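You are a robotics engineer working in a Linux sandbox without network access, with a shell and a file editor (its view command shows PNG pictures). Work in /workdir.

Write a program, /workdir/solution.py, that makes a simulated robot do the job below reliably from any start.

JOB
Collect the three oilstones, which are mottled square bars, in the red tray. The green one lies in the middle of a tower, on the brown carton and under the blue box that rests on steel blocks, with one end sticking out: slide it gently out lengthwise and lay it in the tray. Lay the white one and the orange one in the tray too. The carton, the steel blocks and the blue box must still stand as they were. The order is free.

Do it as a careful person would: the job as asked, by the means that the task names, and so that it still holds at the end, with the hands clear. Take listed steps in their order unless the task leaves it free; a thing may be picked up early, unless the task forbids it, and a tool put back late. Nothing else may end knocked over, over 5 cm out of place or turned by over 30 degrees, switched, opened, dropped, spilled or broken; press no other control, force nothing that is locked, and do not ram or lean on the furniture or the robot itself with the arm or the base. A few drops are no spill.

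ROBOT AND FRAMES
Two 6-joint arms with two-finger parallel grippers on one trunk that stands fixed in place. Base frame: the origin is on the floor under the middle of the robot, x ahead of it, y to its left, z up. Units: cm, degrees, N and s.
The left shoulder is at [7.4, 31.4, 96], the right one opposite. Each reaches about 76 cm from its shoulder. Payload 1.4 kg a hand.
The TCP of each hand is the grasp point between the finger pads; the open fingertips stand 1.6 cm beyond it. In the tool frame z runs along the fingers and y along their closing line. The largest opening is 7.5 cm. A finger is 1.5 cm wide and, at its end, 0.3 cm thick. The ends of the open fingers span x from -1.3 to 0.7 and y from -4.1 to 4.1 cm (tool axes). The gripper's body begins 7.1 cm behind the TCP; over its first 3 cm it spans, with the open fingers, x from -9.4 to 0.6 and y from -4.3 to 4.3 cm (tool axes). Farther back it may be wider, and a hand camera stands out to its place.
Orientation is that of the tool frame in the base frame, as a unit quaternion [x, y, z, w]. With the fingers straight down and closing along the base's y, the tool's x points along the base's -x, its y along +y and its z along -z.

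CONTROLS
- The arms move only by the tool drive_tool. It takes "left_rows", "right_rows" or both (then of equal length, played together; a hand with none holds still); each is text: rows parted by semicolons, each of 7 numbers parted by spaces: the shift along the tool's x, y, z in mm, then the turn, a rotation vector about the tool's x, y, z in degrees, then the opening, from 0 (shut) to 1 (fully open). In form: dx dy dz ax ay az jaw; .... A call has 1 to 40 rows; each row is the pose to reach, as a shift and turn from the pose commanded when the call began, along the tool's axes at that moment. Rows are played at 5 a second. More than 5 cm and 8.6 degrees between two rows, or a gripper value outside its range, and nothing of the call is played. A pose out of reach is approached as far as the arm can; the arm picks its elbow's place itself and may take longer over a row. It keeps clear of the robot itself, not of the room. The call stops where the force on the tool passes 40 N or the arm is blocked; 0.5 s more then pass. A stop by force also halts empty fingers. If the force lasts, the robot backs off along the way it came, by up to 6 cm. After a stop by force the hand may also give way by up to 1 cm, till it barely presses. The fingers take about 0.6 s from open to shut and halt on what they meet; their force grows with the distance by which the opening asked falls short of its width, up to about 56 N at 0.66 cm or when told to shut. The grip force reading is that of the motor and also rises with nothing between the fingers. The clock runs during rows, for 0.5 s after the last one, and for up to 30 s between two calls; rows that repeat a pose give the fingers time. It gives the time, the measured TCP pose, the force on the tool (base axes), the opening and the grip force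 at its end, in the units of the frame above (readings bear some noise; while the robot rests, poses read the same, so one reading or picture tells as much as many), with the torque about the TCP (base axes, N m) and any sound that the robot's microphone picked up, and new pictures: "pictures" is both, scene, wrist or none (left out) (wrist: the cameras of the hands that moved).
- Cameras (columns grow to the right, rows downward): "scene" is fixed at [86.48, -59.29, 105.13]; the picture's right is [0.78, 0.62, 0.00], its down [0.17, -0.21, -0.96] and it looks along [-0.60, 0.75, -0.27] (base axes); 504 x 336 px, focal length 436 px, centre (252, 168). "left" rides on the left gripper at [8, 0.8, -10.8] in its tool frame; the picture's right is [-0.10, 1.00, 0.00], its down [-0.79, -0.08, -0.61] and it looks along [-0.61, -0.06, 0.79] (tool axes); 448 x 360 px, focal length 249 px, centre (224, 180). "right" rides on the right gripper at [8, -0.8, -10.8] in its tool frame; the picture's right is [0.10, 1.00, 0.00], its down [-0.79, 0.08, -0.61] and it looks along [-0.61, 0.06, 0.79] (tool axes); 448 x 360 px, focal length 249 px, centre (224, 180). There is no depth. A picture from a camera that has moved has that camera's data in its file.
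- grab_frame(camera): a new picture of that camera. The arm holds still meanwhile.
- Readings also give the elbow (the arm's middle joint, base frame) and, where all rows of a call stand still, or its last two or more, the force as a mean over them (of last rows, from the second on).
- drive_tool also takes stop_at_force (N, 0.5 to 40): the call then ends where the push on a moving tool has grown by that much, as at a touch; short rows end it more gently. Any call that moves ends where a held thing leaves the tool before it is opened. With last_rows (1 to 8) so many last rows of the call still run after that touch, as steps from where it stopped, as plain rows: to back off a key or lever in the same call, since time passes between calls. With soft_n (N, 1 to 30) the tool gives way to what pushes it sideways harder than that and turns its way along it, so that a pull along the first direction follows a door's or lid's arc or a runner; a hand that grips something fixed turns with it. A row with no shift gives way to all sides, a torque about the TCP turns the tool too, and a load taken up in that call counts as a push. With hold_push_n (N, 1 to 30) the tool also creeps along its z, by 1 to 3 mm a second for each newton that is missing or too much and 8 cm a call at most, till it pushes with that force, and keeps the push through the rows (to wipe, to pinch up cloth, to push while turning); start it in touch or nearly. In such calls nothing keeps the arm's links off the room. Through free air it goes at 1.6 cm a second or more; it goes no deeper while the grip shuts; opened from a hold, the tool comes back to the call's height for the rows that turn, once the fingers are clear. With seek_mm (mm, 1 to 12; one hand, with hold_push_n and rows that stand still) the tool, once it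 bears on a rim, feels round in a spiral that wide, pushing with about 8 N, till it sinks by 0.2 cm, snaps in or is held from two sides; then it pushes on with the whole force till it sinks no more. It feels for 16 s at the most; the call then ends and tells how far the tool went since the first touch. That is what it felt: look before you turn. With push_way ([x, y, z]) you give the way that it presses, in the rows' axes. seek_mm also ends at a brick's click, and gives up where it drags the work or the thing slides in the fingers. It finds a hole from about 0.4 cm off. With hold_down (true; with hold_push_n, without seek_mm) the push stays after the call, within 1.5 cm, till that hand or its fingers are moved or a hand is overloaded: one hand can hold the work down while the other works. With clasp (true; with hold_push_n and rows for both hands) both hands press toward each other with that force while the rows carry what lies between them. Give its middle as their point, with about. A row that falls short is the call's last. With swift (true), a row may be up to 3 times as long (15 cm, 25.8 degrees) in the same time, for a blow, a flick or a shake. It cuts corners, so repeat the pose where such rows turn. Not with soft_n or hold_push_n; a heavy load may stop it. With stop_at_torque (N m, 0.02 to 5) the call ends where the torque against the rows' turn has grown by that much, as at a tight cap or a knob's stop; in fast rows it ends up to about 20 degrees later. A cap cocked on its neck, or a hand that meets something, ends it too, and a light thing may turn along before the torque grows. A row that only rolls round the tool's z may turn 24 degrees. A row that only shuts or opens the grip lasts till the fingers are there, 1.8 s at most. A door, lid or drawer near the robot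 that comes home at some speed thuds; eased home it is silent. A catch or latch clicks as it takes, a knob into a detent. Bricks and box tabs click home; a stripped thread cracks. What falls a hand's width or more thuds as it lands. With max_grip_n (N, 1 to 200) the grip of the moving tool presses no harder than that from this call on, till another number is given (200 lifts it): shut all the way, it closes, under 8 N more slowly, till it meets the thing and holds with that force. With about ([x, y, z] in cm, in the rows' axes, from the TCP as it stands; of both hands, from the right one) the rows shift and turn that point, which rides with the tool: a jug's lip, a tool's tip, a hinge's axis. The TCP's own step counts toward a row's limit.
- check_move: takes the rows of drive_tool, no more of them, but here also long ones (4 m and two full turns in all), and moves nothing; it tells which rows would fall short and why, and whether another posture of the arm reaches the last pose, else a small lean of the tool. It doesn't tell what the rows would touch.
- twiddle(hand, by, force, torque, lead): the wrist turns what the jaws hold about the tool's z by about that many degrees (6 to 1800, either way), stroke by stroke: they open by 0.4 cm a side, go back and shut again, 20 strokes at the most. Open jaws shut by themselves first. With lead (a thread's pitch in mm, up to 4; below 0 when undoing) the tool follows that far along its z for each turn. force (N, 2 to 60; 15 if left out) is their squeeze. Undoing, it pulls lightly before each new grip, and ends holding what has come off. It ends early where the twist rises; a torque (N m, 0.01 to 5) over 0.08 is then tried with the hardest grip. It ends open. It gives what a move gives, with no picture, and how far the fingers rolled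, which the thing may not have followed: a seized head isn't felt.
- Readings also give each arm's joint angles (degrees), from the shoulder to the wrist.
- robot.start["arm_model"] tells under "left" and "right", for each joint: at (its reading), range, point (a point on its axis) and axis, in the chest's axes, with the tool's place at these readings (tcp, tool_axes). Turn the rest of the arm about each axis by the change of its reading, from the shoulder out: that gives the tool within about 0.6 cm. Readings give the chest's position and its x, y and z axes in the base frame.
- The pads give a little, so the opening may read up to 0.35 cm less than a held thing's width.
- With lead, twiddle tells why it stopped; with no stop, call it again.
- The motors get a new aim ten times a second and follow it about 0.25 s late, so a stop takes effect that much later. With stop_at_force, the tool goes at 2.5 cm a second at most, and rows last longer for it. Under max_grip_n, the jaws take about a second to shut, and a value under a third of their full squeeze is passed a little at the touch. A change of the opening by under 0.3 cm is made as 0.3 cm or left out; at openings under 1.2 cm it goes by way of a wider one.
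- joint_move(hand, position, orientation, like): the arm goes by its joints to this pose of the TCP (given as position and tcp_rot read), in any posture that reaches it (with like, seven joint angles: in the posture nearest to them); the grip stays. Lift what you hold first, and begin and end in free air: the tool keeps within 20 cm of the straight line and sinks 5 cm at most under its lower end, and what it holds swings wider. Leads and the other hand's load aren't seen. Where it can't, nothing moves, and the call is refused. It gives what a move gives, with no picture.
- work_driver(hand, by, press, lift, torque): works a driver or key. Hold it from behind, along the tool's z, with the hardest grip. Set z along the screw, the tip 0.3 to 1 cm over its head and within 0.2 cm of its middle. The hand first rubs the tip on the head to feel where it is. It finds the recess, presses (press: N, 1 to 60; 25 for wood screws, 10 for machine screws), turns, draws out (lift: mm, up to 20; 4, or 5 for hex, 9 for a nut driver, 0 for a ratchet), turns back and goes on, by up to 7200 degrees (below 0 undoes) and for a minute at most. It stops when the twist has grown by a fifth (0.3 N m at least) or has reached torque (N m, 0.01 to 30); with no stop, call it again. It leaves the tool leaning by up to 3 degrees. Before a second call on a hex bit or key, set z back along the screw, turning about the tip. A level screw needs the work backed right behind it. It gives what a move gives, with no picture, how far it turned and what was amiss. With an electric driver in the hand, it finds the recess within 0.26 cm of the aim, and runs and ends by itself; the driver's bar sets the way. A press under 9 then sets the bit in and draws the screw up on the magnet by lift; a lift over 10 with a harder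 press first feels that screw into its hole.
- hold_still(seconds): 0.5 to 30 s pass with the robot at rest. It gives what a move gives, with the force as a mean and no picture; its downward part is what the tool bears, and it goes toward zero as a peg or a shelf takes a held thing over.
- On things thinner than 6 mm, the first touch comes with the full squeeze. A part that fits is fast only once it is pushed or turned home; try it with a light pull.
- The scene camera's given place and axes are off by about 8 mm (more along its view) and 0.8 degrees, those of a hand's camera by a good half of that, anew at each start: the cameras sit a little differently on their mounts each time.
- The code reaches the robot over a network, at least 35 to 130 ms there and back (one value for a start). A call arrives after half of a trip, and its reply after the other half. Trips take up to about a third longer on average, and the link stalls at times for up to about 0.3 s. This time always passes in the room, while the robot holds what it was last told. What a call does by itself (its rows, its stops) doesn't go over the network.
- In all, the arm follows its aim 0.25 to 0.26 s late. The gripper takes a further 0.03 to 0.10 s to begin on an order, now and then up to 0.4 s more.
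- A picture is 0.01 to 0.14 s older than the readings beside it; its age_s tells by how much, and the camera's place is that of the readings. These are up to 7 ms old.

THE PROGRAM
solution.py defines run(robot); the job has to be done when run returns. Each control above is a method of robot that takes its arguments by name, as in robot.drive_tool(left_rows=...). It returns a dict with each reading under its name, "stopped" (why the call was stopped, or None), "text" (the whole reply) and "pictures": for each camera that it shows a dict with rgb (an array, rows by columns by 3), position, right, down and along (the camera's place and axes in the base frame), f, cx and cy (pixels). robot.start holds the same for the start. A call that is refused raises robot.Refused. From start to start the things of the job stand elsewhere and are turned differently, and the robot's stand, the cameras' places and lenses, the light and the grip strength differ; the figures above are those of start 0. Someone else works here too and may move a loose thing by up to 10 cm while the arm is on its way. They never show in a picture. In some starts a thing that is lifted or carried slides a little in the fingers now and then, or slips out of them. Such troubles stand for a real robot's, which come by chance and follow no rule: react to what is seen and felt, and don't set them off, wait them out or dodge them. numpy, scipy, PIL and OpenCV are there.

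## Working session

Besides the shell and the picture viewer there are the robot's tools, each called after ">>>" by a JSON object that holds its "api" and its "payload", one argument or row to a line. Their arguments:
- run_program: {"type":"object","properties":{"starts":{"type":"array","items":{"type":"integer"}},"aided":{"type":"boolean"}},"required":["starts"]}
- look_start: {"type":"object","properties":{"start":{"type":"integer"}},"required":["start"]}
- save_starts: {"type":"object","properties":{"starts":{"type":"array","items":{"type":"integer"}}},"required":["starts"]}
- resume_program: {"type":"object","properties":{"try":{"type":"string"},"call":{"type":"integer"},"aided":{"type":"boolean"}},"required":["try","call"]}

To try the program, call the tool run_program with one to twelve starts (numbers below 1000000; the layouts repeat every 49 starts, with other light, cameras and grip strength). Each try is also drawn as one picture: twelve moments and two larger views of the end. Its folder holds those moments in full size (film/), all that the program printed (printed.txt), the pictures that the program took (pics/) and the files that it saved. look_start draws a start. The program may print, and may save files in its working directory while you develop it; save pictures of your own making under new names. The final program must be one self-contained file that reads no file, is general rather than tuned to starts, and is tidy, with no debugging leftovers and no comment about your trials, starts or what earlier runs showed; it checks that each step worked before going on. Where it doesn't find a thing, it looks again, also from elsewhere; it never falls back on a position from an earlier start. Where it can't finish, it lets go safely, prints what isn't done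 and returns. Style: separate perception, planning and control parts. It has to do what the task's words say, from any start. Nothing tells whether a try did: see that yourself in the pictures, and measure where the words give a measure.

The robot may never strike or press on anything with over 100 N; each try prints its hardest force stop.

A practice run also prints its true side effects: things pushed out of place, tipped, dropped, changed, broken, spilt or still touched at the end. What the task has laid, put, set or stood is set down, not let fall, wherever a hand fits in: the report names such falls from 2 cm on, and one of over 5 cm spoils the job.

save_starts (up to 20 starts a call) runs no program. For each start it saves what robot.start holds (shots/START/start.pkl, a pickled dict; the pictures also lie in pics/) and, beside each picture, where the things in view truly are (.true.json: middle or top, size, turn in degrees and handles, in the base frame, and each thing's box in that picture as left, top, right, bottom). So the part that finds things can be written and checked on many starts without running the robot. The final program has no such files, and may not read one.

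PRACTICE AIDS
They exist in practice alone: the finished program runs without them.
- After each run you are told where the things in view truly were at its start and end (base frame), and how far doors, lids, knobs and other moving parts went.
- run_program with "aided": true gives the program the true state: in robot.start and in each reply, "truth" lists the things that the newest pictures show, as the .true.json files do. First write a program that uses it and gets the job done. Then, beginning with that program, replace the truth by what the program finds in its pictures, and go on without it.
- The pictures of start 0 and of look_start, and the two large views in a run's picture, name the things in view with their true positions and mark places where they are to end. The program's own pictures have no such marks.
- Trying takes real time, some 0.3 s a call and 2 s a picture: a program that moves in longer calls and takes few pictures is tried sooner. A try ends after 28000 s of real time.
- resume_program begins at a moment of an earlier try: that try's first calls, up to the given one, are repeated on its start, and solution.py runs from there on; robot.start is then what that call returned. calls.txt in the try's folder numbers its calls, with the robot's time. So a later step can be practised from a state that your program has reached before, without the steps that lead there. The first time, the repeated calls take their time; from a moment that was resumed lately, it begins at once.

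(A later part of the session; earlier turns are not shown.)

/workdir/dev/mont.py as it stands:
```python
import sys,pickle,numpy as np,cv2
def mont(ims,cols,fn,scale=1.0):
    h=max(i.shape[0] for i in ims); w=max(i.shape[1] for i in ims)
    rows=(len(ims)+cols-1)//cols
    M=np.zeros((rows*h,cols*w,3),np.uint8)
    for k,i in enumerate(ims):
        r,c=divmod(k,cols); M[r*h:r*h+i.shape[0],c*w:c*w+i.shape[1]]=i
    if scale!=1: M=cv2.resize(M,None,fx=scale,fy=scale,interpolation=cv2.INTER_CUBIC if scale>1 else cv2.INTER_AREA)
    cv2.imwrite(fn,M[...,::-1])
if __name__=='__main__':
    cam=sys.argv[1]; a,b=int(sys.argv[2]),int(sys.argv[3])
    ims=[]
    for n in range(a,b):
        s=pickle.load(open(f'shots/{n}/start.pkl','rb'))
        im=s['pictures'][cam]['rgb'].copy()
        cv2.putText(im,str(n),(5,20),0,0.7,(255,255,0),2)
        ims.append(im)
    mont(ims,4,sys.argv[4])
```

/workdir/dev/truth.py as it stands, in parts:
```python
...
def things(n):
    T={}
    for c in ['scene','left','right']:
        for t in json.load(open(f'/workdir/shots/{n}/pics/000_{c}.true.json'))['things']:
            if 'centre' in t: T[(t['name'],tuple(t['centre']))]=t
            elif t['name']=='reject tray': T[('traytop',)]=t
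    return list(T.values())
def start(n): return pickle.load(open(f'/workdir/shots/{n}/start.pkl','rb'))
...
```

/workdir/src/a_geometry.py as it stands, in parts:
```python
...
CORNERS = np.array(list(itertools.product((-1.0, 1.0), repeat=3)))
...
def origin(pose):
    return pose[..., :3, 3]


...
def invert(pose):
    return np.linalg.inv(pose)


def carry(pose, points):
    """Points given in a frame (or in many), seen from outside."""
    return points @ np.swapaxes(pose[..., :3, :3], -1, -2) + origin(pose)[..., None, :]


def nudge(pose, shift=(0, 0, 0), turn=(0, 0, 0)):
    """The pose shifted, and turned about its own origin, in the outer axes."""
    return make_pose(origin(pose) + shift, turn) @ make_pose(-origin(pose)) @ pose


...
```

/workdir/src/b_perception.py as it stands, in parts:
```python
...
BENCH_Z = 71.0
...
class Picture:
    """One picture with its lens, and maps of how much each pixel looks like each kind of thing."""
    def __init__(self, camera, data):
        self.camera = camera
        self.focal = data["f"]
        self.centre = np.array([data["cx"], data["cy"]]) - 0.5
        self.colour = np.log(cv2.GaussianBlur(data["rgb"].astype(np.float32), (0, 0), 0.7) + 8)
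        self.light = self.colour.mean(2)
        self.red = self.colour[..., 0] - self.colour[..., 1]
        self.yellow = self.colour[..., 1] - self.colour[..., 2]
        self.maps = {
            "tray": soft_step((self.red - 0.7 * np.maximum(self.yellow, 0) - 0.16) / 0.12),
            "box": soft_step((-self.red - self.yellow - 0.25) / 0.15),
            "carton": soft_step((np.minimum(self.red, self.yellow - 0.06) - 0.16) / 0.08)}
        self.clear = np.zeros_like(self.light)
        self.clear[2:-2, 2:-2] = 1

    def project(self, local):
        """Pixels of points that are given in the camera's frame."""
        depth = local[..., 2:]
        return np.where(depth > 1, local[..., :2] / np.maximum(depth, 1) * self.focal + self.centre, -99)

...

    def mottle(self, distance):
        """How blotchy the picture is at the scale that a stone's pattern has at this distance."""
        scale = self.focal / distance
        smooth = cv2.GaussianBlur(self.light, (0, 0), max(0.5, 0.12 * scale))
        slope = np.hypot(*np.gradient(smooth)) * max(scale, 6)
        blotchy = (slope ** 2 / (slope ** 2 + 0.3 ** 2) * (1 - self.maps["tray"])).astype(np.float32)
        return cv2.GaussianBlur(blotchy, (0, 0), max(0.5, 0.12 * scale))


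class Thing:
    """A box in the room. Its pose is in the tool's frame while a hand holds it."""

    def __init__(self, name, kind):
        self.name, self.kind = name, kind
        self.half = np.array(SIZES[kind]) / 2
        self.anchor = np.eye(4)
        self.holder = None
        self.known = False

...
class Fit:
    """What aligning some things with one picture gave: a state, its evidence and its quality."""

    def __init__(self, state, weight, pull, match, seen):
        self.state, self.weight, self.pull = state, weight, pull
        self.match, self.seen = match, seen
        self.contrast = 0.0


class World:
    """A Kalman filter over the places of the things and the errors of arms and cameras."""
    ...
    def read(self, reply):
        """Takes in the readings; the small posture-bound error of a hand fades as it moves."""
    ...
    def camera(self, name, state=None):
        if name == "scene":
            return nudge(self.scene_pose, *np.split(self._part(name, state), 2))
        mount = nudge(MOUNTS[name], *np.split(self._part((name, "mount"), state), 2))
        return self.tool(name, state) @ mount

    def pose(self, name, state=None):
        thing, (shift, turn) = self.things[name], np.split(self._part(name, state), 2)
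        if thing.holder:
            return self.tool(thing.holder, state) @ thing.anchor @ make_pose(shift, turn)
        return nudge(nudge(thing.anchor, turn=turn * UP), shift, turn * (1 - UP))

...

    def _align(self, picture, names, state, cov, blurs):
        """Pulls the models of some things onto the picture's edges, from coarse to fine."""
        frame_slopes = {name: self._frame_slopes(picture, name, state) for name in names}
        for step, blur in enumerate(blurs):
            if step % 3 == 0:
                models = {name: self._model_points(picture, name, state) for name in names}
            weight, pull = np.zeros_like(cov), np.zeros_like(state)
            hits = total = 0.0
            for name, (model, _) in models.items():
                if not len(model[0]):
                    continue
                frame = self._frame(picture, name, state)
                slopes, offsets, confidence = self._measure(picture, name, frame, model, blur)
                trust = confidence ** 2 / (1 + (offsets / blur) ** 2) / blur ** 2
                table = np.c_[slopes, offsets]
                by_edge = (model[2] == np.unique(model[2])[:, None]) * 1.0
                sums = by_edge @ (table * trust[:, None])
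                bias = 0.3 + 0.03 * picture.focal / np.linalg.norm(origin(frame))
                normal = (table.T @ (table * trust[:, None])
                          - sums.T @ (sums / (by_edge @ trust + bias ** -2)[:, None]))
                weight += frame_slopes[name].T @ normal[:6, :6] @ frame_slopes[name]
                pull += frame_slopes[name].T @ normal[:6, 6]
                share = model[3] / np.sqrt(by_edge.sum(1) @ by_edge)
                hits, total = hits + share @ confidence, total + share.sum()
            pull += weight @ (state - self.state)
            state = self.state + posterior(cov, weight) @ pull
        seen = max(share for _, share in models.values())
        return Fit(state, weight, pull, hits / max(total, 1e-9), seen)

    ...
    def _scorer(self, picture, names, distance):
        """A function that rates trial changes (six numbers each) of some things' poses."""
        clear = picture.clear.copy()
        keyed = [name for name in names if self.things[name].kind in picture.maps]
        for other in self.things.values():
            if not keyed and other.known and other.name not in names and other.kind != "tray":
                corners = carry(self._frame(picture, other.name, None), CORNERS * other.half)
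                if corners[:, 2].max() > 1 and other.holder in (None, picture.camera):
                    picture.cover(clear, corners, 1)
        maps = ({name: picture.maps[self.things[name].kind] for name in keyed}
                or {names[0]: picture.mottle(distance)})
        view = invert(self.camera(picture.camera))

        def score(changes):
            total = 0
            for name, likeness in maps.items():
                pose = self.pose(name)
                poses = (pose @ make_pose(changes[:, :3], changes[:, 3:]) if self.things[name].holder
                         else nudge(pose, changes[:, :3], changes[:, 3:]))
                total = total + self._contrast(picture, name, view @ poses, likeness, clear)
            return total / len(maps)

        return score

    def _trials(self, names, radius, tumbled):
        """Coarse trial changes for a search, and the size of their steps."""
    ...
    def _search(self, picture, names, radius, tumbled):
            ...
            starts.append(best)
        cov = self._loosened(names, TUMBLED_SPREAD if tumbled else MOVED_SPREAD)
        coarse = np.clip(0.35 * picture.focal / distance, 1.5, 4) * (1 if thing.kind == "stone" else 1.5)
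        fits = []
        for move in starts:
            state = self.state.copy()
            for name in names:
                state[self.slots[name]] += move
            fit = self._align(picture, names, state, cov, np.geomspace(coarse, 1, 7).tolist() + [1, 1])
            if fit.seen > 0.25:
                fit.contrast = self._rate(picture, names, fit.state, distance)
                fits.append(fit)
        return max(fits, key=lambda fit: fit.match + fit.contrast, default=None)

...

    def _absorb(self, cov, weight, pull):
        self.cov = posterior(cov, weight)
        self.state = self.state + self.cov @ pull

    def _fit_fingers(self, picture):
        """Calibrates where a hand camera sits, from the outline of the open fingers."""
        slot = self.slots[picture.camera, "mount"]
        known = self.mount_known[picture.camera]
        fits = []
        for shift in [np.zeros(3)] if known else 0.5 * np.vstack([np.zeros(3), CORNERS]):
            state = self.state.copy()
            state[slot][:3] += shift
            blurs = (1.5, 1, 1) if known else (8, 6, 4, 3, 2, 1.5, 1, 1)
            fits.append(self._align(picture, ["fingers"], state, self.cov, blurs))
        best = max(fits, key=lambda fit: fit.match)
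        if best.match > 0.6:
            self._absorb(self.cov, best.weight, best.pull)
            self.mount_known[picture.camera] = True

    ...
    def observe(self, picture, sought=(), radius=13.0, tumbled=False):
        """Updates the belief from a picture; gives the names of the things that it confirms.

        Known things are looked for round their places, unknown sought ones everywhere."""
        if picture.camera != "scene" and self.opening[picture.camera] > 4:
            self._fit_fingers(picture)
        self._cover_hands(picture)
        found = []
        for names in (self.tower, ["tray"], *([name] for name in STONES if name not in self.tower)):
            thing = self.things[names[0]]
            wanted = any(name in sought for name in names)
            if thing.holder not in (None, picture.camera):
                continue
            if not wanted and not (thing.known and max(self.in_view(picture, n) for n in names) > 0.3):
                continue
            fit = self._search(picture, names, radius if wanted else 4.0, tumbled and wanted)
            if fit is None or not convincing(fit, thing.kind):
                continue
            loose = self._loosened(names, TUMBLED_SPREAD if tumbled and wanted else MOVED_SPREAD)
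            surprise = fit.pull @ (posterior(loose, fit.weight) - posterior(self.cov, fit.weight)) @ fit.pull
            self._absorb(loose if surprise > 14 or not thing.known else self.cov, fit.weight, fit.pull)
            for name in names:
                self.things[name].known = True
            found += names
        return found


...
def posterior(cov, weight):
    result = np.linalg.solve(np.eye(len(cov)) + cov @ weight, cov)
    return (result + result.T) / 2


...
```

```bash
cd /workdir && cat dev/pt.py dev/t_scene.py dev/lib0.py dev/e3.py
```

```text
import sys,time,pickle; sys.path.insert(0,'/workdir/dev')
exec(open('/workdir/src/a_geometry.py').read()+open('/workdir/src/b_perception.py').read())
from truth import things as truth_things,start
from mont import mont
np.set_printoptions(precision=2,suppress=True,linewidth=190)
def draw(w,pic,rgb,text='',S=1):
    im=cv2.resize(rgb,None,fx=S,fy=S,interpolation=cv2.INTER_CUBIC) if S!=1 else rgb.copy()
    for n,t in w.things.items():
        if not t.known: continue
        m,_=w._model_points(pic,n,w.state)
        if len(m[0]):
            for p in pic.project(carry(w._frame(pic,n,None),m[0])): cv2.circle(im,(int((p[0]+.5)*S),int((p[1]+.5)*S)),0,(0,255,255),-1)
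    cv2.putText(im,text,(3,14),0,0.45,(255,255,0),1); return im
def terr(w,name,T):
    P=w.pose(name); k={'stone':'oilstone','tray':'reject tray','box':'spares box','carton':'carton'}[w.things[name].kind]
    c=[(np.array(t.get('centre') or np.add(t['top'],[0,0,.7])),t['yaw']) for t in T if t['name']==k]
    if not c: return np.zeros(4)
    c,y=min(c,key=lambda a:np.linalg.norm(a[0]-origin(P)))
    return np.r_[origin(P)-c,(heading(P)-y+90)%180-90]
LOG=[]
_c=convincing
def convincing(fit,kind):
    r=_c(fit,kind); LOG.append('%s%s %.2f/%.2f/%.1f'%('' if r else '!',kind[:2],fit.match,fit.contrast,fit.seen)); return r
exec(open('/workdir/dev/pt.py').read())
ims=[]
for n in range(int(sys.argv[1]),int(sys.argv[2])):
    s=start(n); w=World(s); t0=time.time(); LOG.clear()
    pic=Picture('scene',s['pictures']['scene']); f=w.observe(pic,sought=['carton','tray','white','orange'])
    T=truth_things(n); e={k:terr(w,k,T) for k in ('box','tray','white','orange') if w.things[k].known}
    bad=len(e)<4 or any(np.hypot(*v[:2])>5 or abs(v[3])>15 for v in e.values())
    print(n,'BAD' if bad else '   ','%.1fs'%(time.time()-t0),' '.join('%s %.1f/%.0f'%(k[0],np.hypot(*v[:2]),v[3]) for k,v in e.items()),'|',' '.join(LOG))
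    if bad: ims.append(draw(w,pic,s['pictures']['scene']['rgb'],str(n)))
if ims: mont(ims[:9],3,'/workdir/dev/v.png')
import numpy as np, pickle
from scipy.spatial.transform import Rotation
UP=np.array([0,0,1.0])
def rot(axis,deg):
    a=np.asarray(axis,float); return Rotation.from_rotvec(a/np.linalg.norm(a)*np.radians(deg)).as_matrix()
def frame(z,x):
    z=np.asarray(z,float); z=z/np.linalg.norm(z); x=np.asarray(x,float); x=x-z*(x@z); x/=np.linalg.norm(x)
    return np.column_stack([x,np.cross(z,x),z])
L1,L2,L3,L4,OFF=26.4,np.hypot(24.5,6),7.4,16.63,4.4
BEND=np.degrees(np.arctan2(6,24.5))
LIM=np.array([[-148,173],[-88,118],[2,175],[-88,88],[2,178],[-118,118]],float)
def base(side): return np.array([6.0,30.0 if side=='left' else -30.0,96.0])
def ik(side,p,R):
    p=np.asarray(p,float); x,z=R[...,0],R[...,2]
    W=p-L4*z-OFF*x-base(side)
    psi=np.arctan2(W[...,1],W[...,0]); c,s=np.cos(psi),np.sin(psi)
    ze=z[...,0]*c+z[...,1]*s; zn=-z[...,0]*s+z[...,1]*c
    pit=np.arctan2(-z[...,2],ze); dev=np.arcsin(np.clip(zn,-1,1))
    r=np.hypot(W[...,0],W[...,1])-2-L3*np.cos(pit); h=W[...,2]+L3*np.sin(pit)
    d=np.hypot(r,h); dd=np.clip(d,2,L1+L2-1e-6)
    a1=np.arctan2(h,r)+np.arccos(np.clip((L1**2+dd**2-L2**2)/(2*L1*dd),-1,1))
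    a2=np.arctan2(h,r)-np.arccos(np.clip((L2**2+dd**2-L1**2)/(2*L2*dd),-1,1))
    q2=90-np.degrees(a1); q23=90+BEND-np.degrees(a2)
    x0=np.stack([-np.sin(pit)*c,-np.sin(pit)*s,-np.cos(pit)],-1); y0=np.cross(z,x0)
    roll=np.degrees(np.arctan2((x*y0).sum(-1),(x*x0).sum(-1)))
    g=-1 if side=='left' else 1
    q=np.stack([g*np.degrees(psi),q2,q23-q2,np.degrees(pit)-q23+90,90-g*np.degrees(dev),g*roll],-1)
    return q,L1+L2-d
def fk(side,q):
    g=-1 if side=='left' else 1
    Rz=rot(UP,g*q[0]); e=Rz[:,0]
    a1=np.radians(90-q[1]); a2=np.radians(90+BEND-q[1]-q[2])
    J4=base(side)+e*(2+L1*np.cos(a1)+L2*np.cos(a2))+UP*(L1*np.sin(a1)+L2*np.sin(a2))
    Rl=Rz@rot([0,1,0],q[1]+q[2]-90+q[3]); W=J4+L3*Rl[:,0]
    R=Rl@rot(UP,g*(90-q[4]))@rot([1,0,0],g*q[5])@np.array([[0,0,1],[0,1,0],[-1,0,0]])
    return W+L4*R[:,2]+OFF*R[:,0],R
class Hand:
    def __init__(s,robot,side):
        s.robot,s.side=robot,side; s.last=robot.start; s.jaw=1.0; s.p,s.R=s.read()
    def read(s):
        return np.array(s.last[s.side+'_position'],float),Rotation.from_quat(s.last[s.side+'_tcp_rot']).as_matrix()
    def q(s): return np.array(s.last[s.side+'_joint angles'])[[0,1,3,4,5,6]]
    def play(s,poses,**kw):
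        for i in range(0,len(poses),40):
            ch=poses[i:i+40]; rows=[]
            for p,R in ch:
                d=s.R.T@(p-s.p)*10; a=Rotation.from_matrix(s.R.T@R).as_rotvec(degrees=True)
                rows.append(' '.join('%.2f'%v for v in [*d,*a])+' %.3f'%s.jaw)
            s.last=s.robot.drive_tool(**{s.side+'_rows':';'.join(rows)},**kw)
            if s.last['stopped']:
                print('STOP',s.last['stopped']); s.p,s.R=s.read(); return False
            s.p,s.R=ch[-1]
        return True
    def line(s,p,R=None,step=2.0,**kw):
        R=s.R if R is None else R; p=np.asarray(p,float)
        rv=Rotation.from_matrix(s.R.T@R).as_rotvec()
        n=int(max(1,np.ceil(np.linalg.norm(p-s.p)/step),np.ceil(np.degrees(np.linalg.norm(rv))/6)))
        return s.play([(s.p+(p-s.p)*t,s.R@Rotation.from_rotvec(rv*t).as_matrix()) for t in np.arange(1,n+1)/n],**kw)
    def swing(s,p,R,**kw):
        qa,_=ik(s.side,s.p,s.R); qb,m=ik(s.side,p,R)
        assert m>0,m
        n=2
        while True:
            P=[fk(s.side,qa+(qb-qa)*t) for t in np.arange(n+1)/n]
            if all(np.linalg.norm(a[0]-b[0])<3.5 and np.degrees(Rotation.from_matrix(a[1].T@b[1]).magnitude())<7 for a,b in zip(P,P[1:])): break
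            n+=1
        return s.play(P[1:],**kw)
    def err(s,p=None,R=None):
        p=s.p if p is None else p; R=s.R if R is None else R
        a,A=s.read(); return a-p,Rotation.from_matrix(A@R.T).as_rotvec(degrees=True)
def okq(side,p,R,m=0.7,jm=3):
    q,mm=ik(side,p,R); return (mm>m)&((q>LIM[:,0]+jm)&(q<LIM[:,1]-jm)).all(-1)
def tool(a,n,th,sg):
    c,s=np.cos(np.radians(th)),np.sin(np.radians(th))
    return frame(a*c-n*s,sg*(a*s+n*c))
def run(robot):
    np.set_printoptions(precision=2,suppress=True,linewidth=150)
    H={s:Hand(robot,s) for s in ('left','right')}
    T=robot.start['truth']
    st=sorted([t for t in T if t['name']=='oilstone'],key=lambda t:(-round(t['centre'][2]),-t['centre'][1]))
    tr=[t for t in T if t['name']=='reject tray'][0]; tray=np.r_[(tr.get('centre') or tr.get('top'))[:2],71.5]
    log=[]; rs=np.random.RandomState(int(st[1]['centre'][0]*10))
    def snap(h,tag):
        r=robot.grab_frame(camera=h.side); log.append((tag,h.side,{k:v for k,v in h.last.items() if k not in('pictures','text')},r['pictures'][h.side],r['truth']))
        print(tag,h.side,'cmd',h.p,'err',*h.err(),'q',h.q(),'F',h.last[h.side+'_ft_force'])
    def radial(h,p,th,roll=0):
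        e=(p-base(h.side))*[1,1,0]; e/=np.linalg.norm(e)
        return tool(e,UP,th,-1)@rot(UP,roll)
    def park(h):
        p=np.array([24,45 if h.side=='left' else -45,98.]); h.swing(p,radial(h,p,88))
    for h in H.values(): park(h)
    g=np.array(st[0]['centre']); g[2]=82.25
    for side in ('right','left'):
        h=H[side]
        # overview pictures
        k=0
        for i in range(400):
            p=np.array([rs.uniform(30,62),rs.uniform(-25,5) if side=='right' else rs.uniform(-2,20),rs.uniform(96,104)])
            R=radial(h,p,rs.uniform(55,100),rs.uniform(-110,110))
            c=p+R@[8,0,-10.8]; d=R@[-0.45,0,0.89]; t=tray if (side=='right' or k%2) else g
            if not okq(side,p,R) or (t-c)@d/np.linalg.norm(t-c)<0.93: continue
            h.swing(p,R); snap(h,'over'); k+=1
            if k==6: break
        # close-ups of the stone and the tray
        s=st[2] if side=='right' else st[1]; c=np.r_[s['centre'][:2],72.25]; a0=rot(UP,s['yaw'])[:,0]
        done=0
        for th,sg,fl,off in [(90,-1,1,0),(90,-1,-1,0),(65,-1,1,3),(65,-1,-1,3),(50,-1,1,4),(50,-1,-1,4)]:
            a=a0*fl; R=tool(a,UP,th,sg); p=c-a*off
            if done>=2 or (side=='left' and g[1]-c[1]<17) or not all(okq(side,p+UP*z,R) for z in (4,8,14)): continue
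            if side=='left' and R[1,0]>0.3: continue
            h.swing(p+UP*14,R); snap(h,'stone14'); h.line(p+UP*8); snap(h,'stone8'); h.line(p+UP*4.5); snap(h,'stone4'); h.line(p+UP*14); done+=1
        for th in (80,55):
            p=tray+UP*8; R=radial(h,p,th,rs.uniform(-30,30))
            if okq(side,p,R) and okq(side,p+UP*8,R) and g[1]-p[1]>22: h.swing(p+UP*8,R); h.line(p); snap(h,'tray'); h.line(p+UP*8)
        if side=='left':
            a=np.array([0,1.,0]); p=np.array([36,g[1]-18,98]); h.swing(p,radial(h,p,80)); home=(h.p,h.R)
            for rhos,ths in (((0,5,10,15),(75,85)),((90,),(80,70,60,90))):
                for rho,th in [(r,t) for r in rhos for t in ths]:
                    nn=np.array([-np.sin(np.radians(rho)),0,np.cos(np.radians(rho))]); R=tool(a,nn,th,1)
                    p0=g-a*5.5; P=[p0+nn*9-a*4,p0+nn*6-a*2,p0+nn*4-a*1]
                    if all(okq(side,p,R) for p in P) and okq(side,P[0]+UP*6-a*3,R,0.1):
                        h.swing(P[0]+UP*6-a*3,R)
                        for p in P: h.line(p); snap(h,'tower%d'%rho)
                        h.line(P[0]); h.line(P[0]+UP*6-a*3); h.swing(*home); break
        p=np.array([34,h.p[1],99]); h.swing(p,radial(h,p,80)); park(h)
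    pickle.dump((log,robot.start),open('log.pkl','wb'))
```

```bash
cd /workdir && python3 - <<'E'
import re
p='src/b_perception.py'; s=open(p).read()
s=s.replace('''    def __init__(self, state, weight, pull, match, seen):
        self.state, self.weight, self.pull = state, weight, pull''','''    def __init__(self, prior, state, weight, pull, match, seen):
        self.prior, self.state, self.weight, self.pull = prior, state, weight, pull''')
s=s.replace('''    def _align(self, picture, names, state, cov, blurs):
        """Pulls the models of some things onto the picture's edges, from coarse to fine."""
''','''    def _align(self, picture, names, state, prior, cov, blurs):
        """Pulls the models of some things onto the picture's edges, from coarse to fine."""
''')
s=s.replace('''            pull += weight @ (state - self.state)
            state = self.state + posterior(cov, weight) @ pull''','''            pull += weight @ (state - prior)
            state = prior + posterior(cov, weight) @ pull''')
s=s.replace("return Fit(state, weight, pull,","return Fit(prior, state, weight, pull,")
s=s.replace('''            fit = self._align(picture, names, state, cov, np.geomspace(coarse, 1, 7).tolist() + [1, 1])''','''            prior = self.state if thing.known else state
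            fit = self._align(picture, names, state, prior, cov, [*np.geomspace(coarse, 1, 7), 1, 1])''')
s=s.replace('''    def _absorb(self, cov, weight, pull):
        self.cov = posterior(cov, weight)
        self.state = self.state + self.cov @ pull''','''    def _absorb(self, cov, fit):
        self.cov = posterior(cov, fit.weight)
        self.state = fit.prior + self.cov @ fit.pull''')
s=s.replace('["fingers"], state, self.cov, blurs','["fingers"], state, self.state, self.cov, blurs')
s=s.replace('self._absorb(self.cov, best.weight, best.pull)','self._absorb(self.cov, best)')
s=s.replace('else self.cov, fit.weight, fit.pull)','else self.cov, fit)')
open(p,'w').write(s)
E
export OMP_NUM_THREADS=1 OPENBLAS_NUM_THREADS=1; python3 dev/t_scene.py 0 20
```

```text
0 BAD 1.6s b 0.7/0 t 0.8/1 w 4.4/-79 | ca 0.75/0.55/1.0 tr 0.76/0.61/1.0 st 0.41/0.31/1.0 !st 0.41/0.13/1.0
1 BAD 1.4s b 1.1/0 t 0.2/-0 | ca 0.76/0.54/1.0 tr 0.62/0.75/1.0 !st 0.97/0.14/0.8 !st 0.97/0.14/0.8
2 BAD 1.3s b 2.9/0 t 1.5/1 | ca 0.57/0.35/1.0 tr 0.50/0.52/1.0 !st 0.29/0.33/1.0 !st 0.29/0.33/1.0
3 BAD 1.5s b 0.6/0 t 0.9/-1 w 39.4/-48 o 0.3/2 | ca 0.74/0.51/1.0 tr 0.68/0.63/1.0 st 0.82/0.41/0.5 st 0.56/0.37/1.0
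4 BAD 1.5s b 1.6/0 t 1.1/-0 w 28.0/19 | ca 0.66/0.42/1.0 tr 0.78/0.63/1.0 st 0.79/0.16/1.0 !st 0.63/0.03/0.7
5 BAD 1.5s b 1.6/0 t 1.3/0 w 28.3/32 o 1.5/1 | ca 0.65/0.48/1.0 tr 0.57/0.64/1.0 st 0.61/0.42/0.6 st 0.69/0.37/1.0
6 BAD 1.4s b 2.0/1 t 1.1/-1 w 23.4/-17 o 29.9/66 | ca 0.69/0.41/1.0 tr 0.62/0.59/1.0 st 0.80/0.38/1.0 st 0.63/0.33/1.0
7 BAD 1.5s b 2.7/-1 t 0.4/-2 | ca 0.30/0.27/1.0 tr 0.60/0.70/1.0 !st 0.81/0.14/0.6 !st 0.81/0.14/0.6
8 BAD 1.5s b 4.0/-0 t 3.3/-1 w 32.8/13 o 34.9/14 | ca 0.70/0.52/1.0 tr 0.78/0.64/1.0 st 0.35/0.58/1.0 st 0.78/0.42/1.0
9 BAD 1.5s b 3.8/1 t 2.8/1 | ca 0.71/0.49/1.0 tr 0.75/0.70/1.0 !st 0.29/0.36/1.0 !st 0.29/0.36/1.0
10 BAD 1.6s b 2.3/-1 t 0.9/-3 w 1.4/-0 o 33.7/-28 | ca 0.64/0.35/1.0 tr 0.76/0.65/1.0 st 0.85/0.37/1.0 st 0.73/0.33/1.0
11 BAD 1.5s b 4.9/0 t 2.8/1 w 49.2/-31 o 48.7/61 | ca 0.73/0.60/0.9 tr 0.77/0.65/1.0 st 0.51/0.53/0.9 st 0.48/0.28/1.0
12 BAD 1.4s b 3.0/1 t 2.3/1 | ca 0.78/0.47/1.0 tr 0.73/0.76/1.0 !st 0.29/0.23/1.0 !st 0.29/0.23/1.0
13 BAD 1.6s b 2.0/0 t 1.3/-0 w 22.7/87 o 33.9/85 | ca 0.75/0.60/1.0 tr 0.78/0.78/1.0 st 0.54/0.35/1.0 st 0.47/0.36/1.0
14 BAD 1.5s b 0.9/0 t 0.8/0 w 23.5/11 o 30.3/10 | ca 0.71/0.57/1.0 tr 0.67/0.59/1.0 st 0.44/0.57/1.0 st 0.72/0.61/0.9
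15 BAD 1.5s b 1.6/0 t 0.9/0 w 23.4/35 o 24.7/15 | ca 0.70/0.51/1.0 tr 0.42/0.54/1.0 st 0.36/0.36/1.0 st 0.34/0.38/1.0
16 BAD 1.4s b 2.3/-0 t 1.5/-0 w 2.4/1 | ca 0.70/0.50/1.0 tr 0.61/0.74/1.0 st 0.58/0.33/1.0 !st 0.19/0.26/0.8
17 BAD 1.6s b 3.1/-1 t 1.6/1 w 33.6/-13 o 2.9/0 | ca 0.70/0.47/1.0 tr 0.74/0.80/1.0 st 0.72/0.31/1.0 st 0.62/0.36/1.0
18 BAD 1.5s b 5.4/-1 t 2.9/0 w 39.2/-54 o 27.4/-81 | ca 0.40/0.34/1.0 tr 0.79/0.76/1.0 st 0.57/0.39/0.7 st 0.58/0.24/1.0
19 BAD 1.4s b 3.4/0 t 2.3/0 w 27.3/-12 o 41.8/10 | ca 0.69/0.62/1.0 tr 0.70/0.78/1.0 st 0.65/0.44/1.0 st 0.55/0.42/1.0
```

View /workdir/dev/v.png

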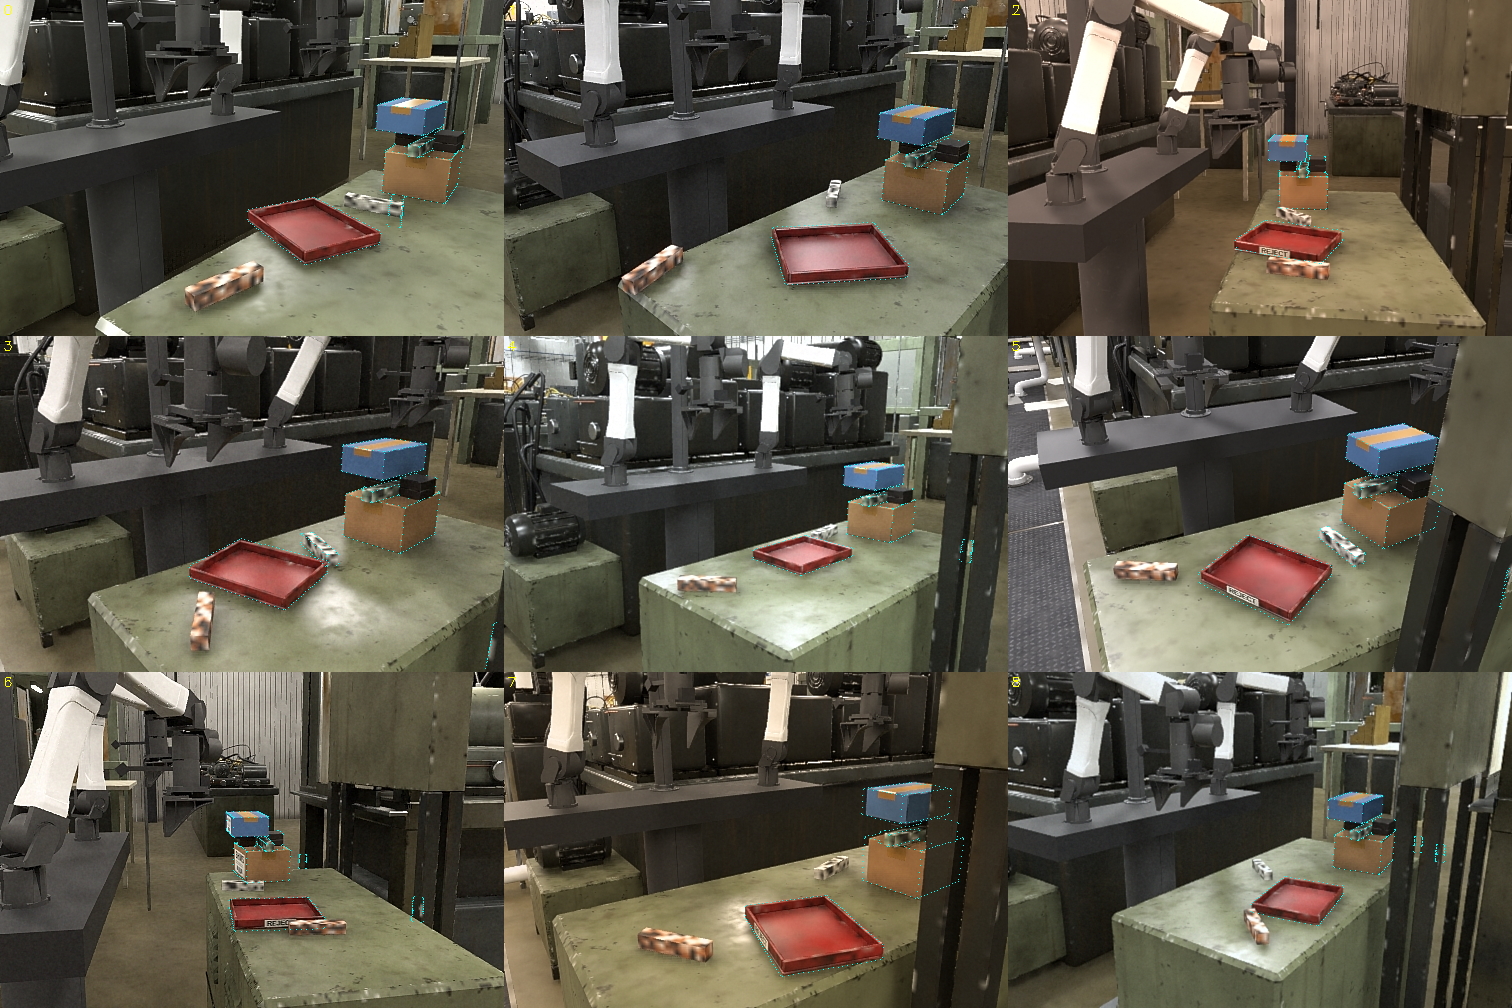

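```bash
cd /workdir && cat dev/mont.py dev/truth.py dev/feas.py && cat > dev/t_map.py <<'E'
exec(open('/workdir/dev/pt.py').read())
def dist_map(pic,cam):
    h,w=pic.light.shape
    v,u=np.mgrid[:h,:w]
    rays=np.stack([(u-pic.centre[0])/pic.focal,(v-pic.centre[1])/pic.focal,np.ones((h,w))],-1)
    dz=rays@cam[2,:3]
    return np.clip((cam[2,3]-72.5)/np.maximum(-dz,1e-3),5,130)
def blotch(pic,depth):
    scale=pic.focal/depth
    out=np.zeros_like(pic.light); tot=np.zeros_like(out)
    for s in (3,4.5,7,10,15,23):
        wgt=np.maximum(0,1-np.abs(np.log(np.clip(scale,3,23)/s))/0.44)
        if not wgt.any(): continue
        sm=cv2.GaussianBlur(pic.light,(0,0),0.13*s)
        gy,gx=np.gradient(sm*s)
        a,b,c=[cv2.GaussianBlur(m,(0,0),0.35*s) for m in (gx*gx,gx*gy,gy*gy)]
        small=np.sqrt(np.maximum((a+c)/2-np.hypot((a-c)/2,b),0))
        out+=wgt*small; tot+=wgt
    return out/tot
if __name__=='__main__':
  ims=[]
  for n in (0,6,7):
    s=start(n); w=World(s); d=s['pictures']['scene']; pic=Picture('scene',d)
    m=blotch(pic,dist_map(pic,w.camera('scene')))
    ims+=[d['rgb'],cv2.applyColorMap(np.clip(m*600,0,255).astype(np.uint8),cv2.COLORMAP_JET)[...,::-1].copy()]
  for st,k in ((2,1),(19,8),(31,14)):
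    log,s=pickle.load(open('runs/006_start%d/log.pkl'%st,'rb')); w=World(s)
    tag,side,rd,d,T=log[k]; w.read(rd); pic=Picture(side,d)
    m=blotch(pic,dist_map(pic,w.camera(side)))
    ims+=[cv2.resize(i,(504,336)) for i in (d['rgb'],cv2.applyColorMap(np.clip(m*600,0,255).astype(np.uint8),cv2.COLORMAP_JET)[...,::-1].copy())]
  mont(ims,4,'/workdir/dev/v.png')
E
export OMP_NUM_THREADS=1 OPENBLAS_NUM_THREADS=1; python3 dev/t_map.py
```

```text
import sys,pickle,numpy as np,cv2
def mont(ims,cols,fn,scale=1.0):
    h=max(i.shape[0] for i in ims); w=max(i.shape[1] for i in ims)
    rows=(len(ims)+cols-1)//cols
    M=np.zeros((rows*h,cols*w,3),np.uint8)
    for k,i in enumerate(ims):
        r,c=divmod(k,cols); M[r*h:r*h+i.shape[0],c*w:c*w+i.shape[1]]=i
    if scale!=1: M=cv2.resize(M,None,fx=scale,fy=scale,interpolation=cv2.INTER_CUBIC if scale>1 else cv2.INTER_AREA)
    cv2.imwrite(fn,M[...,::-1])
if __name__=='__main__':
    cam=sys.argv[1]; a,b=int(sys.argv[2]),int(sys.argv[3])
    ims=[]
    for n in range(a,b):
        s=pickle.load(open(f'shots/{n}/start.pkl','rb'))
        im=s['pictures'][cam]['rgb'].copy()
        cv2.putText(im,str(n),(5,20),0,0.7,(255,255,0),2)
        ims.append(im)
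    mont(ims,4,sys.argv[4])
import pickle,json,glob,os,sys
import numpy as np
def things(n):
    T={}
    for c in ['scene','left','right']:
        for t in json.load(open(f'/workdir/shots/{n}/pics/000_{c}.true.json'))['things']:
            if 'centre' in t: T[(t['name'],tuple(t['centre']))]=t
            elif t['name']=='reject tray': T[('traytop',)]=t
    return list(T.values())
def start(n): return pickle.load(open(f'/workdir/shots/{n}/start.pkl','rb'))
if __name__=='__main__':
  for n in sorted(int(x) for x in os.listdir('/workdir/shots')):
    s=start(n); T=things(n)
    st=sorted([t for t in T if t['name']=='oilstone'],key=lambda t:-t['centre'][1])
    tr=[t for t in T if t['name']=='reject tray']
    bx=[t for t in T if t['name']=='spares box']
    print(n,' '.join(f"({t['centre'][0]:.0f},{t['centre'][1]:.0f},{t['centre'][2]:.0f},{t['yaw']:.0f})" for t in st),'tray',[( (t.get('centre') or t.get('top'))[:2],t['yaw']) for t in tr][:1],'box',[(t['centre'],t['yaw']) for t in bx], set(t['name'] for t in T)-{'oilstone','reject tray','spares box','carton','steel block blank'} or '')
import sys; sys.path.insert(0,'/workdir/dev')
from lib0 import *; from truth import *
def layout(n):
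    T=things(n)
    st=sorted([t for t in T if t['name']=='oilstone'],key=lambda t:(-round(t['centre'][2]),-t['centre'][1]))
    tr=[t for t in T if t['name']=='reject tray'][0]
    return [(np.array(t['centre'][:2]),t['yaw']) for t in st],(np.array((tr.get('centre') or tr.get('top'))[:2]),tr['yaw'])
def ok(side,p,R,m=0.7,jm=4):
    q,mm=ik(side,p,R); return (mm>m)&((q>LIM[:,0]+jm)&(q<LIM[:,1]-jm)).all(-1)
def tool(a,n,th,sg):
    c,s=np.cos(np.radians(th)),np.sin(np.radians(th))
    return frame(a*c-n*s,sg*(a*s+n*c))
def rng(v): return '%d-%d'%(min(v),max(v)) if v else '-'
if __name__=='__main__':
  rows=[]
  for n in range(49):
    st,tr=layout(n); g=np.r_[st[0][0],82.25]; a=np.array([0,1.,0])
    out=[]
    for side,rho,sg in [('left',0,1),('left',15,1),('left',30,1),('left',0,-1),('left',15,-1),('left',90,1),('left',90,-1),('right',0,-1),('right',15,-1),('right',90,1),('right',90,-1)]:
        nn=np.array([-np.sin(np.radians(rho)),0,np.cos(np.radians(rho))])
        good=[]
        for th in range(20,111,5):
            R=tool(a,nn,th,sg); p=g-a*4.8+nn*0.5
            if ok(side,np.array([p-a*d for d in (0,3,6,9)]),R).all(): good.append(th)
        out.append('%s%d%s:%-7s'%(side[0].upper(),rho,'A' if sg>0 else 'B',rng(good)))
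    rows.append((g[0],'%2d (%2.0f,%2.0f) '%(n,g[0],g[1])+' '.join(out)))
  for r in sorted(rows): print(r[1])
```

View /workdir/dev/v.png

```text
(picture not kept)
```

```bash
cd /workdir && python3 - <<'E'
p='src/b_perception.py'; s=open(p).read()
a=s.index('    def mottle(self, distance):'); b=s.index('class Thing:')
s=s[:a]+'''    def bench_depth(self, camera):
        """For each pixel, how far away a stone on the bench would be."""
        rows, columns = np.indices(self.light.shape)
        rays = np.dstack([(np.dstack([columns, rows]) - self.centre) / self.focal, np.ones_like(rows)])
        return (origin(camera)[2] - BENCH_Z - 1.5) / np.maximum(-rays @ camera[2, :3], 0.01)

    def mottle(self, depth):
        """How blotchy the picture is, at the scale that a stone's pattern has at this depth."""
        scales = 3 * 1.5 ** np.arange(6)
        wanted = np.clip(self.focal / np.maximum(depth, 1), scales[0], scales[-1])
        blotchy = np.zeros_like(self.light)
        for scale in scales:
            share = np.maximum(0, 1 - np.abs(np.log(wanted / scale)) / np.log(1.5))
            if np.any(share):
                down, right = np.gradient(cv2.GaussianBlur(self.light, (0, 0), 0.12 * scale) * scale)
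                a, b, c = (cv2.GaussianBlur(part, (0, 0), 0.3 * scale)
                           for part in (right * right, right * down, down * down))
                blotchy += share * np.maximum((a + c) / 2 - np.hypot((a - c) / 2, b), 0)
        return blotchy / (blotchy + 0.1 ** 2)


'''+s[b:]
s=s.replace("self.light = self.colour.mean(2)","self.light = np.log(data[\"rgb\"].mean(2, dtype=np.float32) + 80)")
s=s.replace('''        maps = ({name: picture.maps[self.things[name].kind] for name in keyed}
                or {names[0]: picture.mottle(distance)})
''','''        depth = distance if self.things[names[0]].holder else picture.bench_depth(self.camera(picture.camera))
        maps = ({name: picture.maps[self.things[name].kind] for name in keyed}
                or {names[0]: picture.mottle(depth)})
''')
open(p,'w').write(s)
E
export OMP_NUM_THREADS=1 OPENBLAS_NUM_THREADS=1; sed -i 's/^    T=truth_things(n); e={k:terr/    T=truth_things(n); e={k:terr/' dev/t_scene.py; python3 dev/t_scene.py 0 20
```

```text
0 BAD 2.1s b 0.7/0 t 0.8/0 w 22.9/52 o 7.2/-80 | ca 0.75/0.55/1.0 tr 0.76/0.61/1.0 st 0.39/0.34/1.0 st 0.46/0.22/0.9
1 BAD 1.9s b 1.1/0 t 0.2/-0 w 1.1/0 | ca 0.76/0.54/1.0 tr 0.62/0.75/1.0 st 0.81/0.40/1.0 !st 0.13/0.47/0.7
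2 BAD 1.9s b 2.8/0 t 1.5/1 w 1.9/2 o 18.8/-82 | ca 0.57/0.35/1.0 tr 0.50/0.52/1.0 st 0.69/0.28/1.0 st 0.42/0.31/1.0
3     1.9s b 0.6/0 t 0.9/-1 w 1.1/-0 o 0.3/2 | ca 0.74/0.51/1.0 tr 0.68/0.63/1.0 st 0.63/0.51/1.0 st 0.57/0.36/1.0
4 BAD 1.7s b 1.7/0 t 1.1/-1 w 26.7/19 o 37.2/22 | ca 0.66/0.42/1.0 tr 0.78/0.63/1.0 st 0.75/0.21/1.0 st 0.50/0.30/1.0
5     1.9s b 1.7/0 t 1.4/0 w 1.3/1 o 1.7/1 | ca 0.65/0.48/1.0 tr 0.57/0.64/1.0 st 0.63/0.40/1.0 st 0.77/0.36/1.0
6 BAD 1.7s b 1.8/1 t 1.2/-1 w 6.2/-88 | ca 0.69/0.41/1.0 tr 0.62/0.59/1.0 st 0.50/0.28/1.0 !st 0.30/0.37/1.0
7 BAD 1.8s b 2.7/-1 t 0.4/-2 | ca 0.30/0.27/1.0 tr 0.60/0.70/1.0 !st 0.81/0.12/0.6 !st 0.81/0.12/0.6
8 BAD 1.7s b 3.9/-0 t 3.3/-1 w 2.7/-3 o 20.2/13 | ca 0.70/0.52/1.0 tr 0.78/0.64/1.0 st 0.71/0.35/1.0 st 0.64/0.38/1.0
9 BAD 1.6s b 3.8/1 t 2.8/1 | ca 0.71/0.49/1.0 tr 0.75/0.70/1.0 !st 0.23/0.44/0.3 !st 0.23/0.44/0.3
10     1.5s b 2.5/-1 t 1.0/-3 w 1.2/1 o 0.6/-1 | ca 0.64/0.35/1.0 tr 0.76/0.65/1.0 st 0.83/0.39/1.0 st 0.75/0.40/1.0
11 BAD 1.7s b 5.0/0 t 2.8/1 w 2.3/3 o 22.0/55 | ca 0.73/0.60/0.9 tr 0.77/0.65/1.0 st 0.64/0.36/1.0 st 0.50/0.28/1.0
12 BAD 1.9s b 3.0/1 t 2.3/1 | ca 0.78/0.47/1.0 tr 0.73/0.76/1.0 !st 0.25/0.45/1.0 !st 0.25/0.45/1.0
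13 BAD 1.9s b 2.1/0 t 1.4/-0 w 2.3/-1 o 25.3/-4 | ca 0.75/0.60/1.0 tr 0.78/0.78/1.0 st 0.77/0.43/1.0 st 0.72/0.43/1.0
14 BAD 1.7s b 0.9/0 t 0.9/0 w 0.9/-2 o 18.4/10 | ca 0.71/0.57/1.0 tr 0.67/0.59/1.0 st 0.51/0.41/1.0 st 0.37/0.34/0.9
15 BAD 1.7s b 1.5/0 t 1.0/1 | ca 0.70/0.51/1.0 tr 0.42/0.54/1.0 !st 0.15/0.47/1.0 !st 0.15/0.47/1.0
16 BAD 1.7s b 2.3/-0 t 1.5/-0 w 1.1/5 o 10.9/-45 | ca 0.70/0.50/1.0 tr 0.61/0.74/1.0 st 0.59/0.34/1.0 st 0.38/0.39/1.0
17     1.8s b 3.2/-0 t 1.7/1 w 1.4/0 o 2.1/2 | ca 0.70/0.47/1.0 tr 0.74/0.80/1.0 st 0.80/0.50/1.0 st 0.82/0.37/1.0
18 BAD 1.7s b 5.4/-1 t 2.8/0 w 2.4/1 o 10.9/-33 | ca 0.40/0.34/1.0 tr 0.79/0.76/1.0 st 0.77/0.34/1.0 st 0.43/0.29/1.0
19     2.0s b 3.4/0 t 2.3/0 w 1.9/1 o 1.8/-0 | ca 0.69/0.62/1.0 tr 0.70/0.78/1.0 st 0.81/0.38/1.0 st 0.64/0.42/1.0
```

```bash
cd /workdir && cat > dev/t_dbg.py <<'E'
exec(open('/workdir/dev/pt.py').read())
ims=[]
for n in map(int,sys.argv[1:]):
    s=start(n); w=World(s); d=s['pictures']['scene']; pic=Picture('scene',d)
    w.observe(pic,sought=['carton','tray'])
    m=pic.mottle(pic.bench_depth(w.camera('scene')))
    im=cv2.applyColorMap(np.clip(m*255,0,255).astype(np.uint8),cv2.COLORMAP_BONE)[...,::-1].copy()
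    sc=w._scorer(pic,['white'],80); mv,st=w._trials(['white'],0,False); r=sc(mv)
    out=[]
    for k in range(6):
        b=mv[r.argmax()]; out.append('(%.0f,%.0f,%.0f) %.2f'%(b[0],b[1],b[5],r.max())); 
        ap=np.abs(mv-b); r[(ap[:,:2]<4).all(1)]=0
        F=invert(w.camera('scene'))@nudge(w.pose('white'),b[:3],b[3:])
        cv2.polylines(im,[cv2.convexHull(pic.project(carry(F,CORNERS*w.things['white'].half)).astype(np.int32))],True,(255,40*k,0),1)
    print(n,out,[(t['centre'],t['yaw']) for t in truth_things(n) if t['name']=='oilstone' and t['centre'][2]<75])
    ims.append(im)
mont(ims,2,'/workdir/dev/v.png')
E
export OMP_NUM_THREADS=1 OPENBLAS_NUM_THREADS=1; python3 dev/t_dbg.py 0 7 9 12
```

```text
0 ['(47,-36,-30) 0.46', '(39,1,-45) 0.41', '(58,26,-75) 0.38', '(49,-18,60) 0.33', '(47,26,-60) 0.30', '(39,8,60) 0.29'] [([53.6, 23.8, 72.2], 7.0), ([50.0, -18.7, 72.2], -103.0)]
7 ['(63,48,-60) 0.51', '(60,55,-60) 0.46', '(66,43,-60) 0.45', '(61,-25,30) 0.39', '(48,21,-75) 0.36', '(70,36,-60) 0.36'] [([47.0, 19.7, 72.2], -72.0), ([60.7, -25.1, 72.2], -145.0)]
9 ['(83,-23,-90) 0.52', '(83,-7,-90) 0.47', '(83,-1,-90) 0.44', '(84,-30,-75) 0.43', '(47,17,-90) 0.42', '(56,-14,-60) 0.42'] [([49.3, 13.1, 72.2], -86.0), ([50.1, -34.8, 72.2], -122.0)]
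12 ['(83,-26,-90) 0.46', '(83,-9,-90) 0.38', '(82,1,-90) 0.37', '(82,18,-90) 0.37', '(83,-4,-90) 0.36', '(54,-42,-45) 0.35'] [([54.0, -3.2, 72.2], -21.0), ([53.3, -39.1, 72.2], 147.0)]
```

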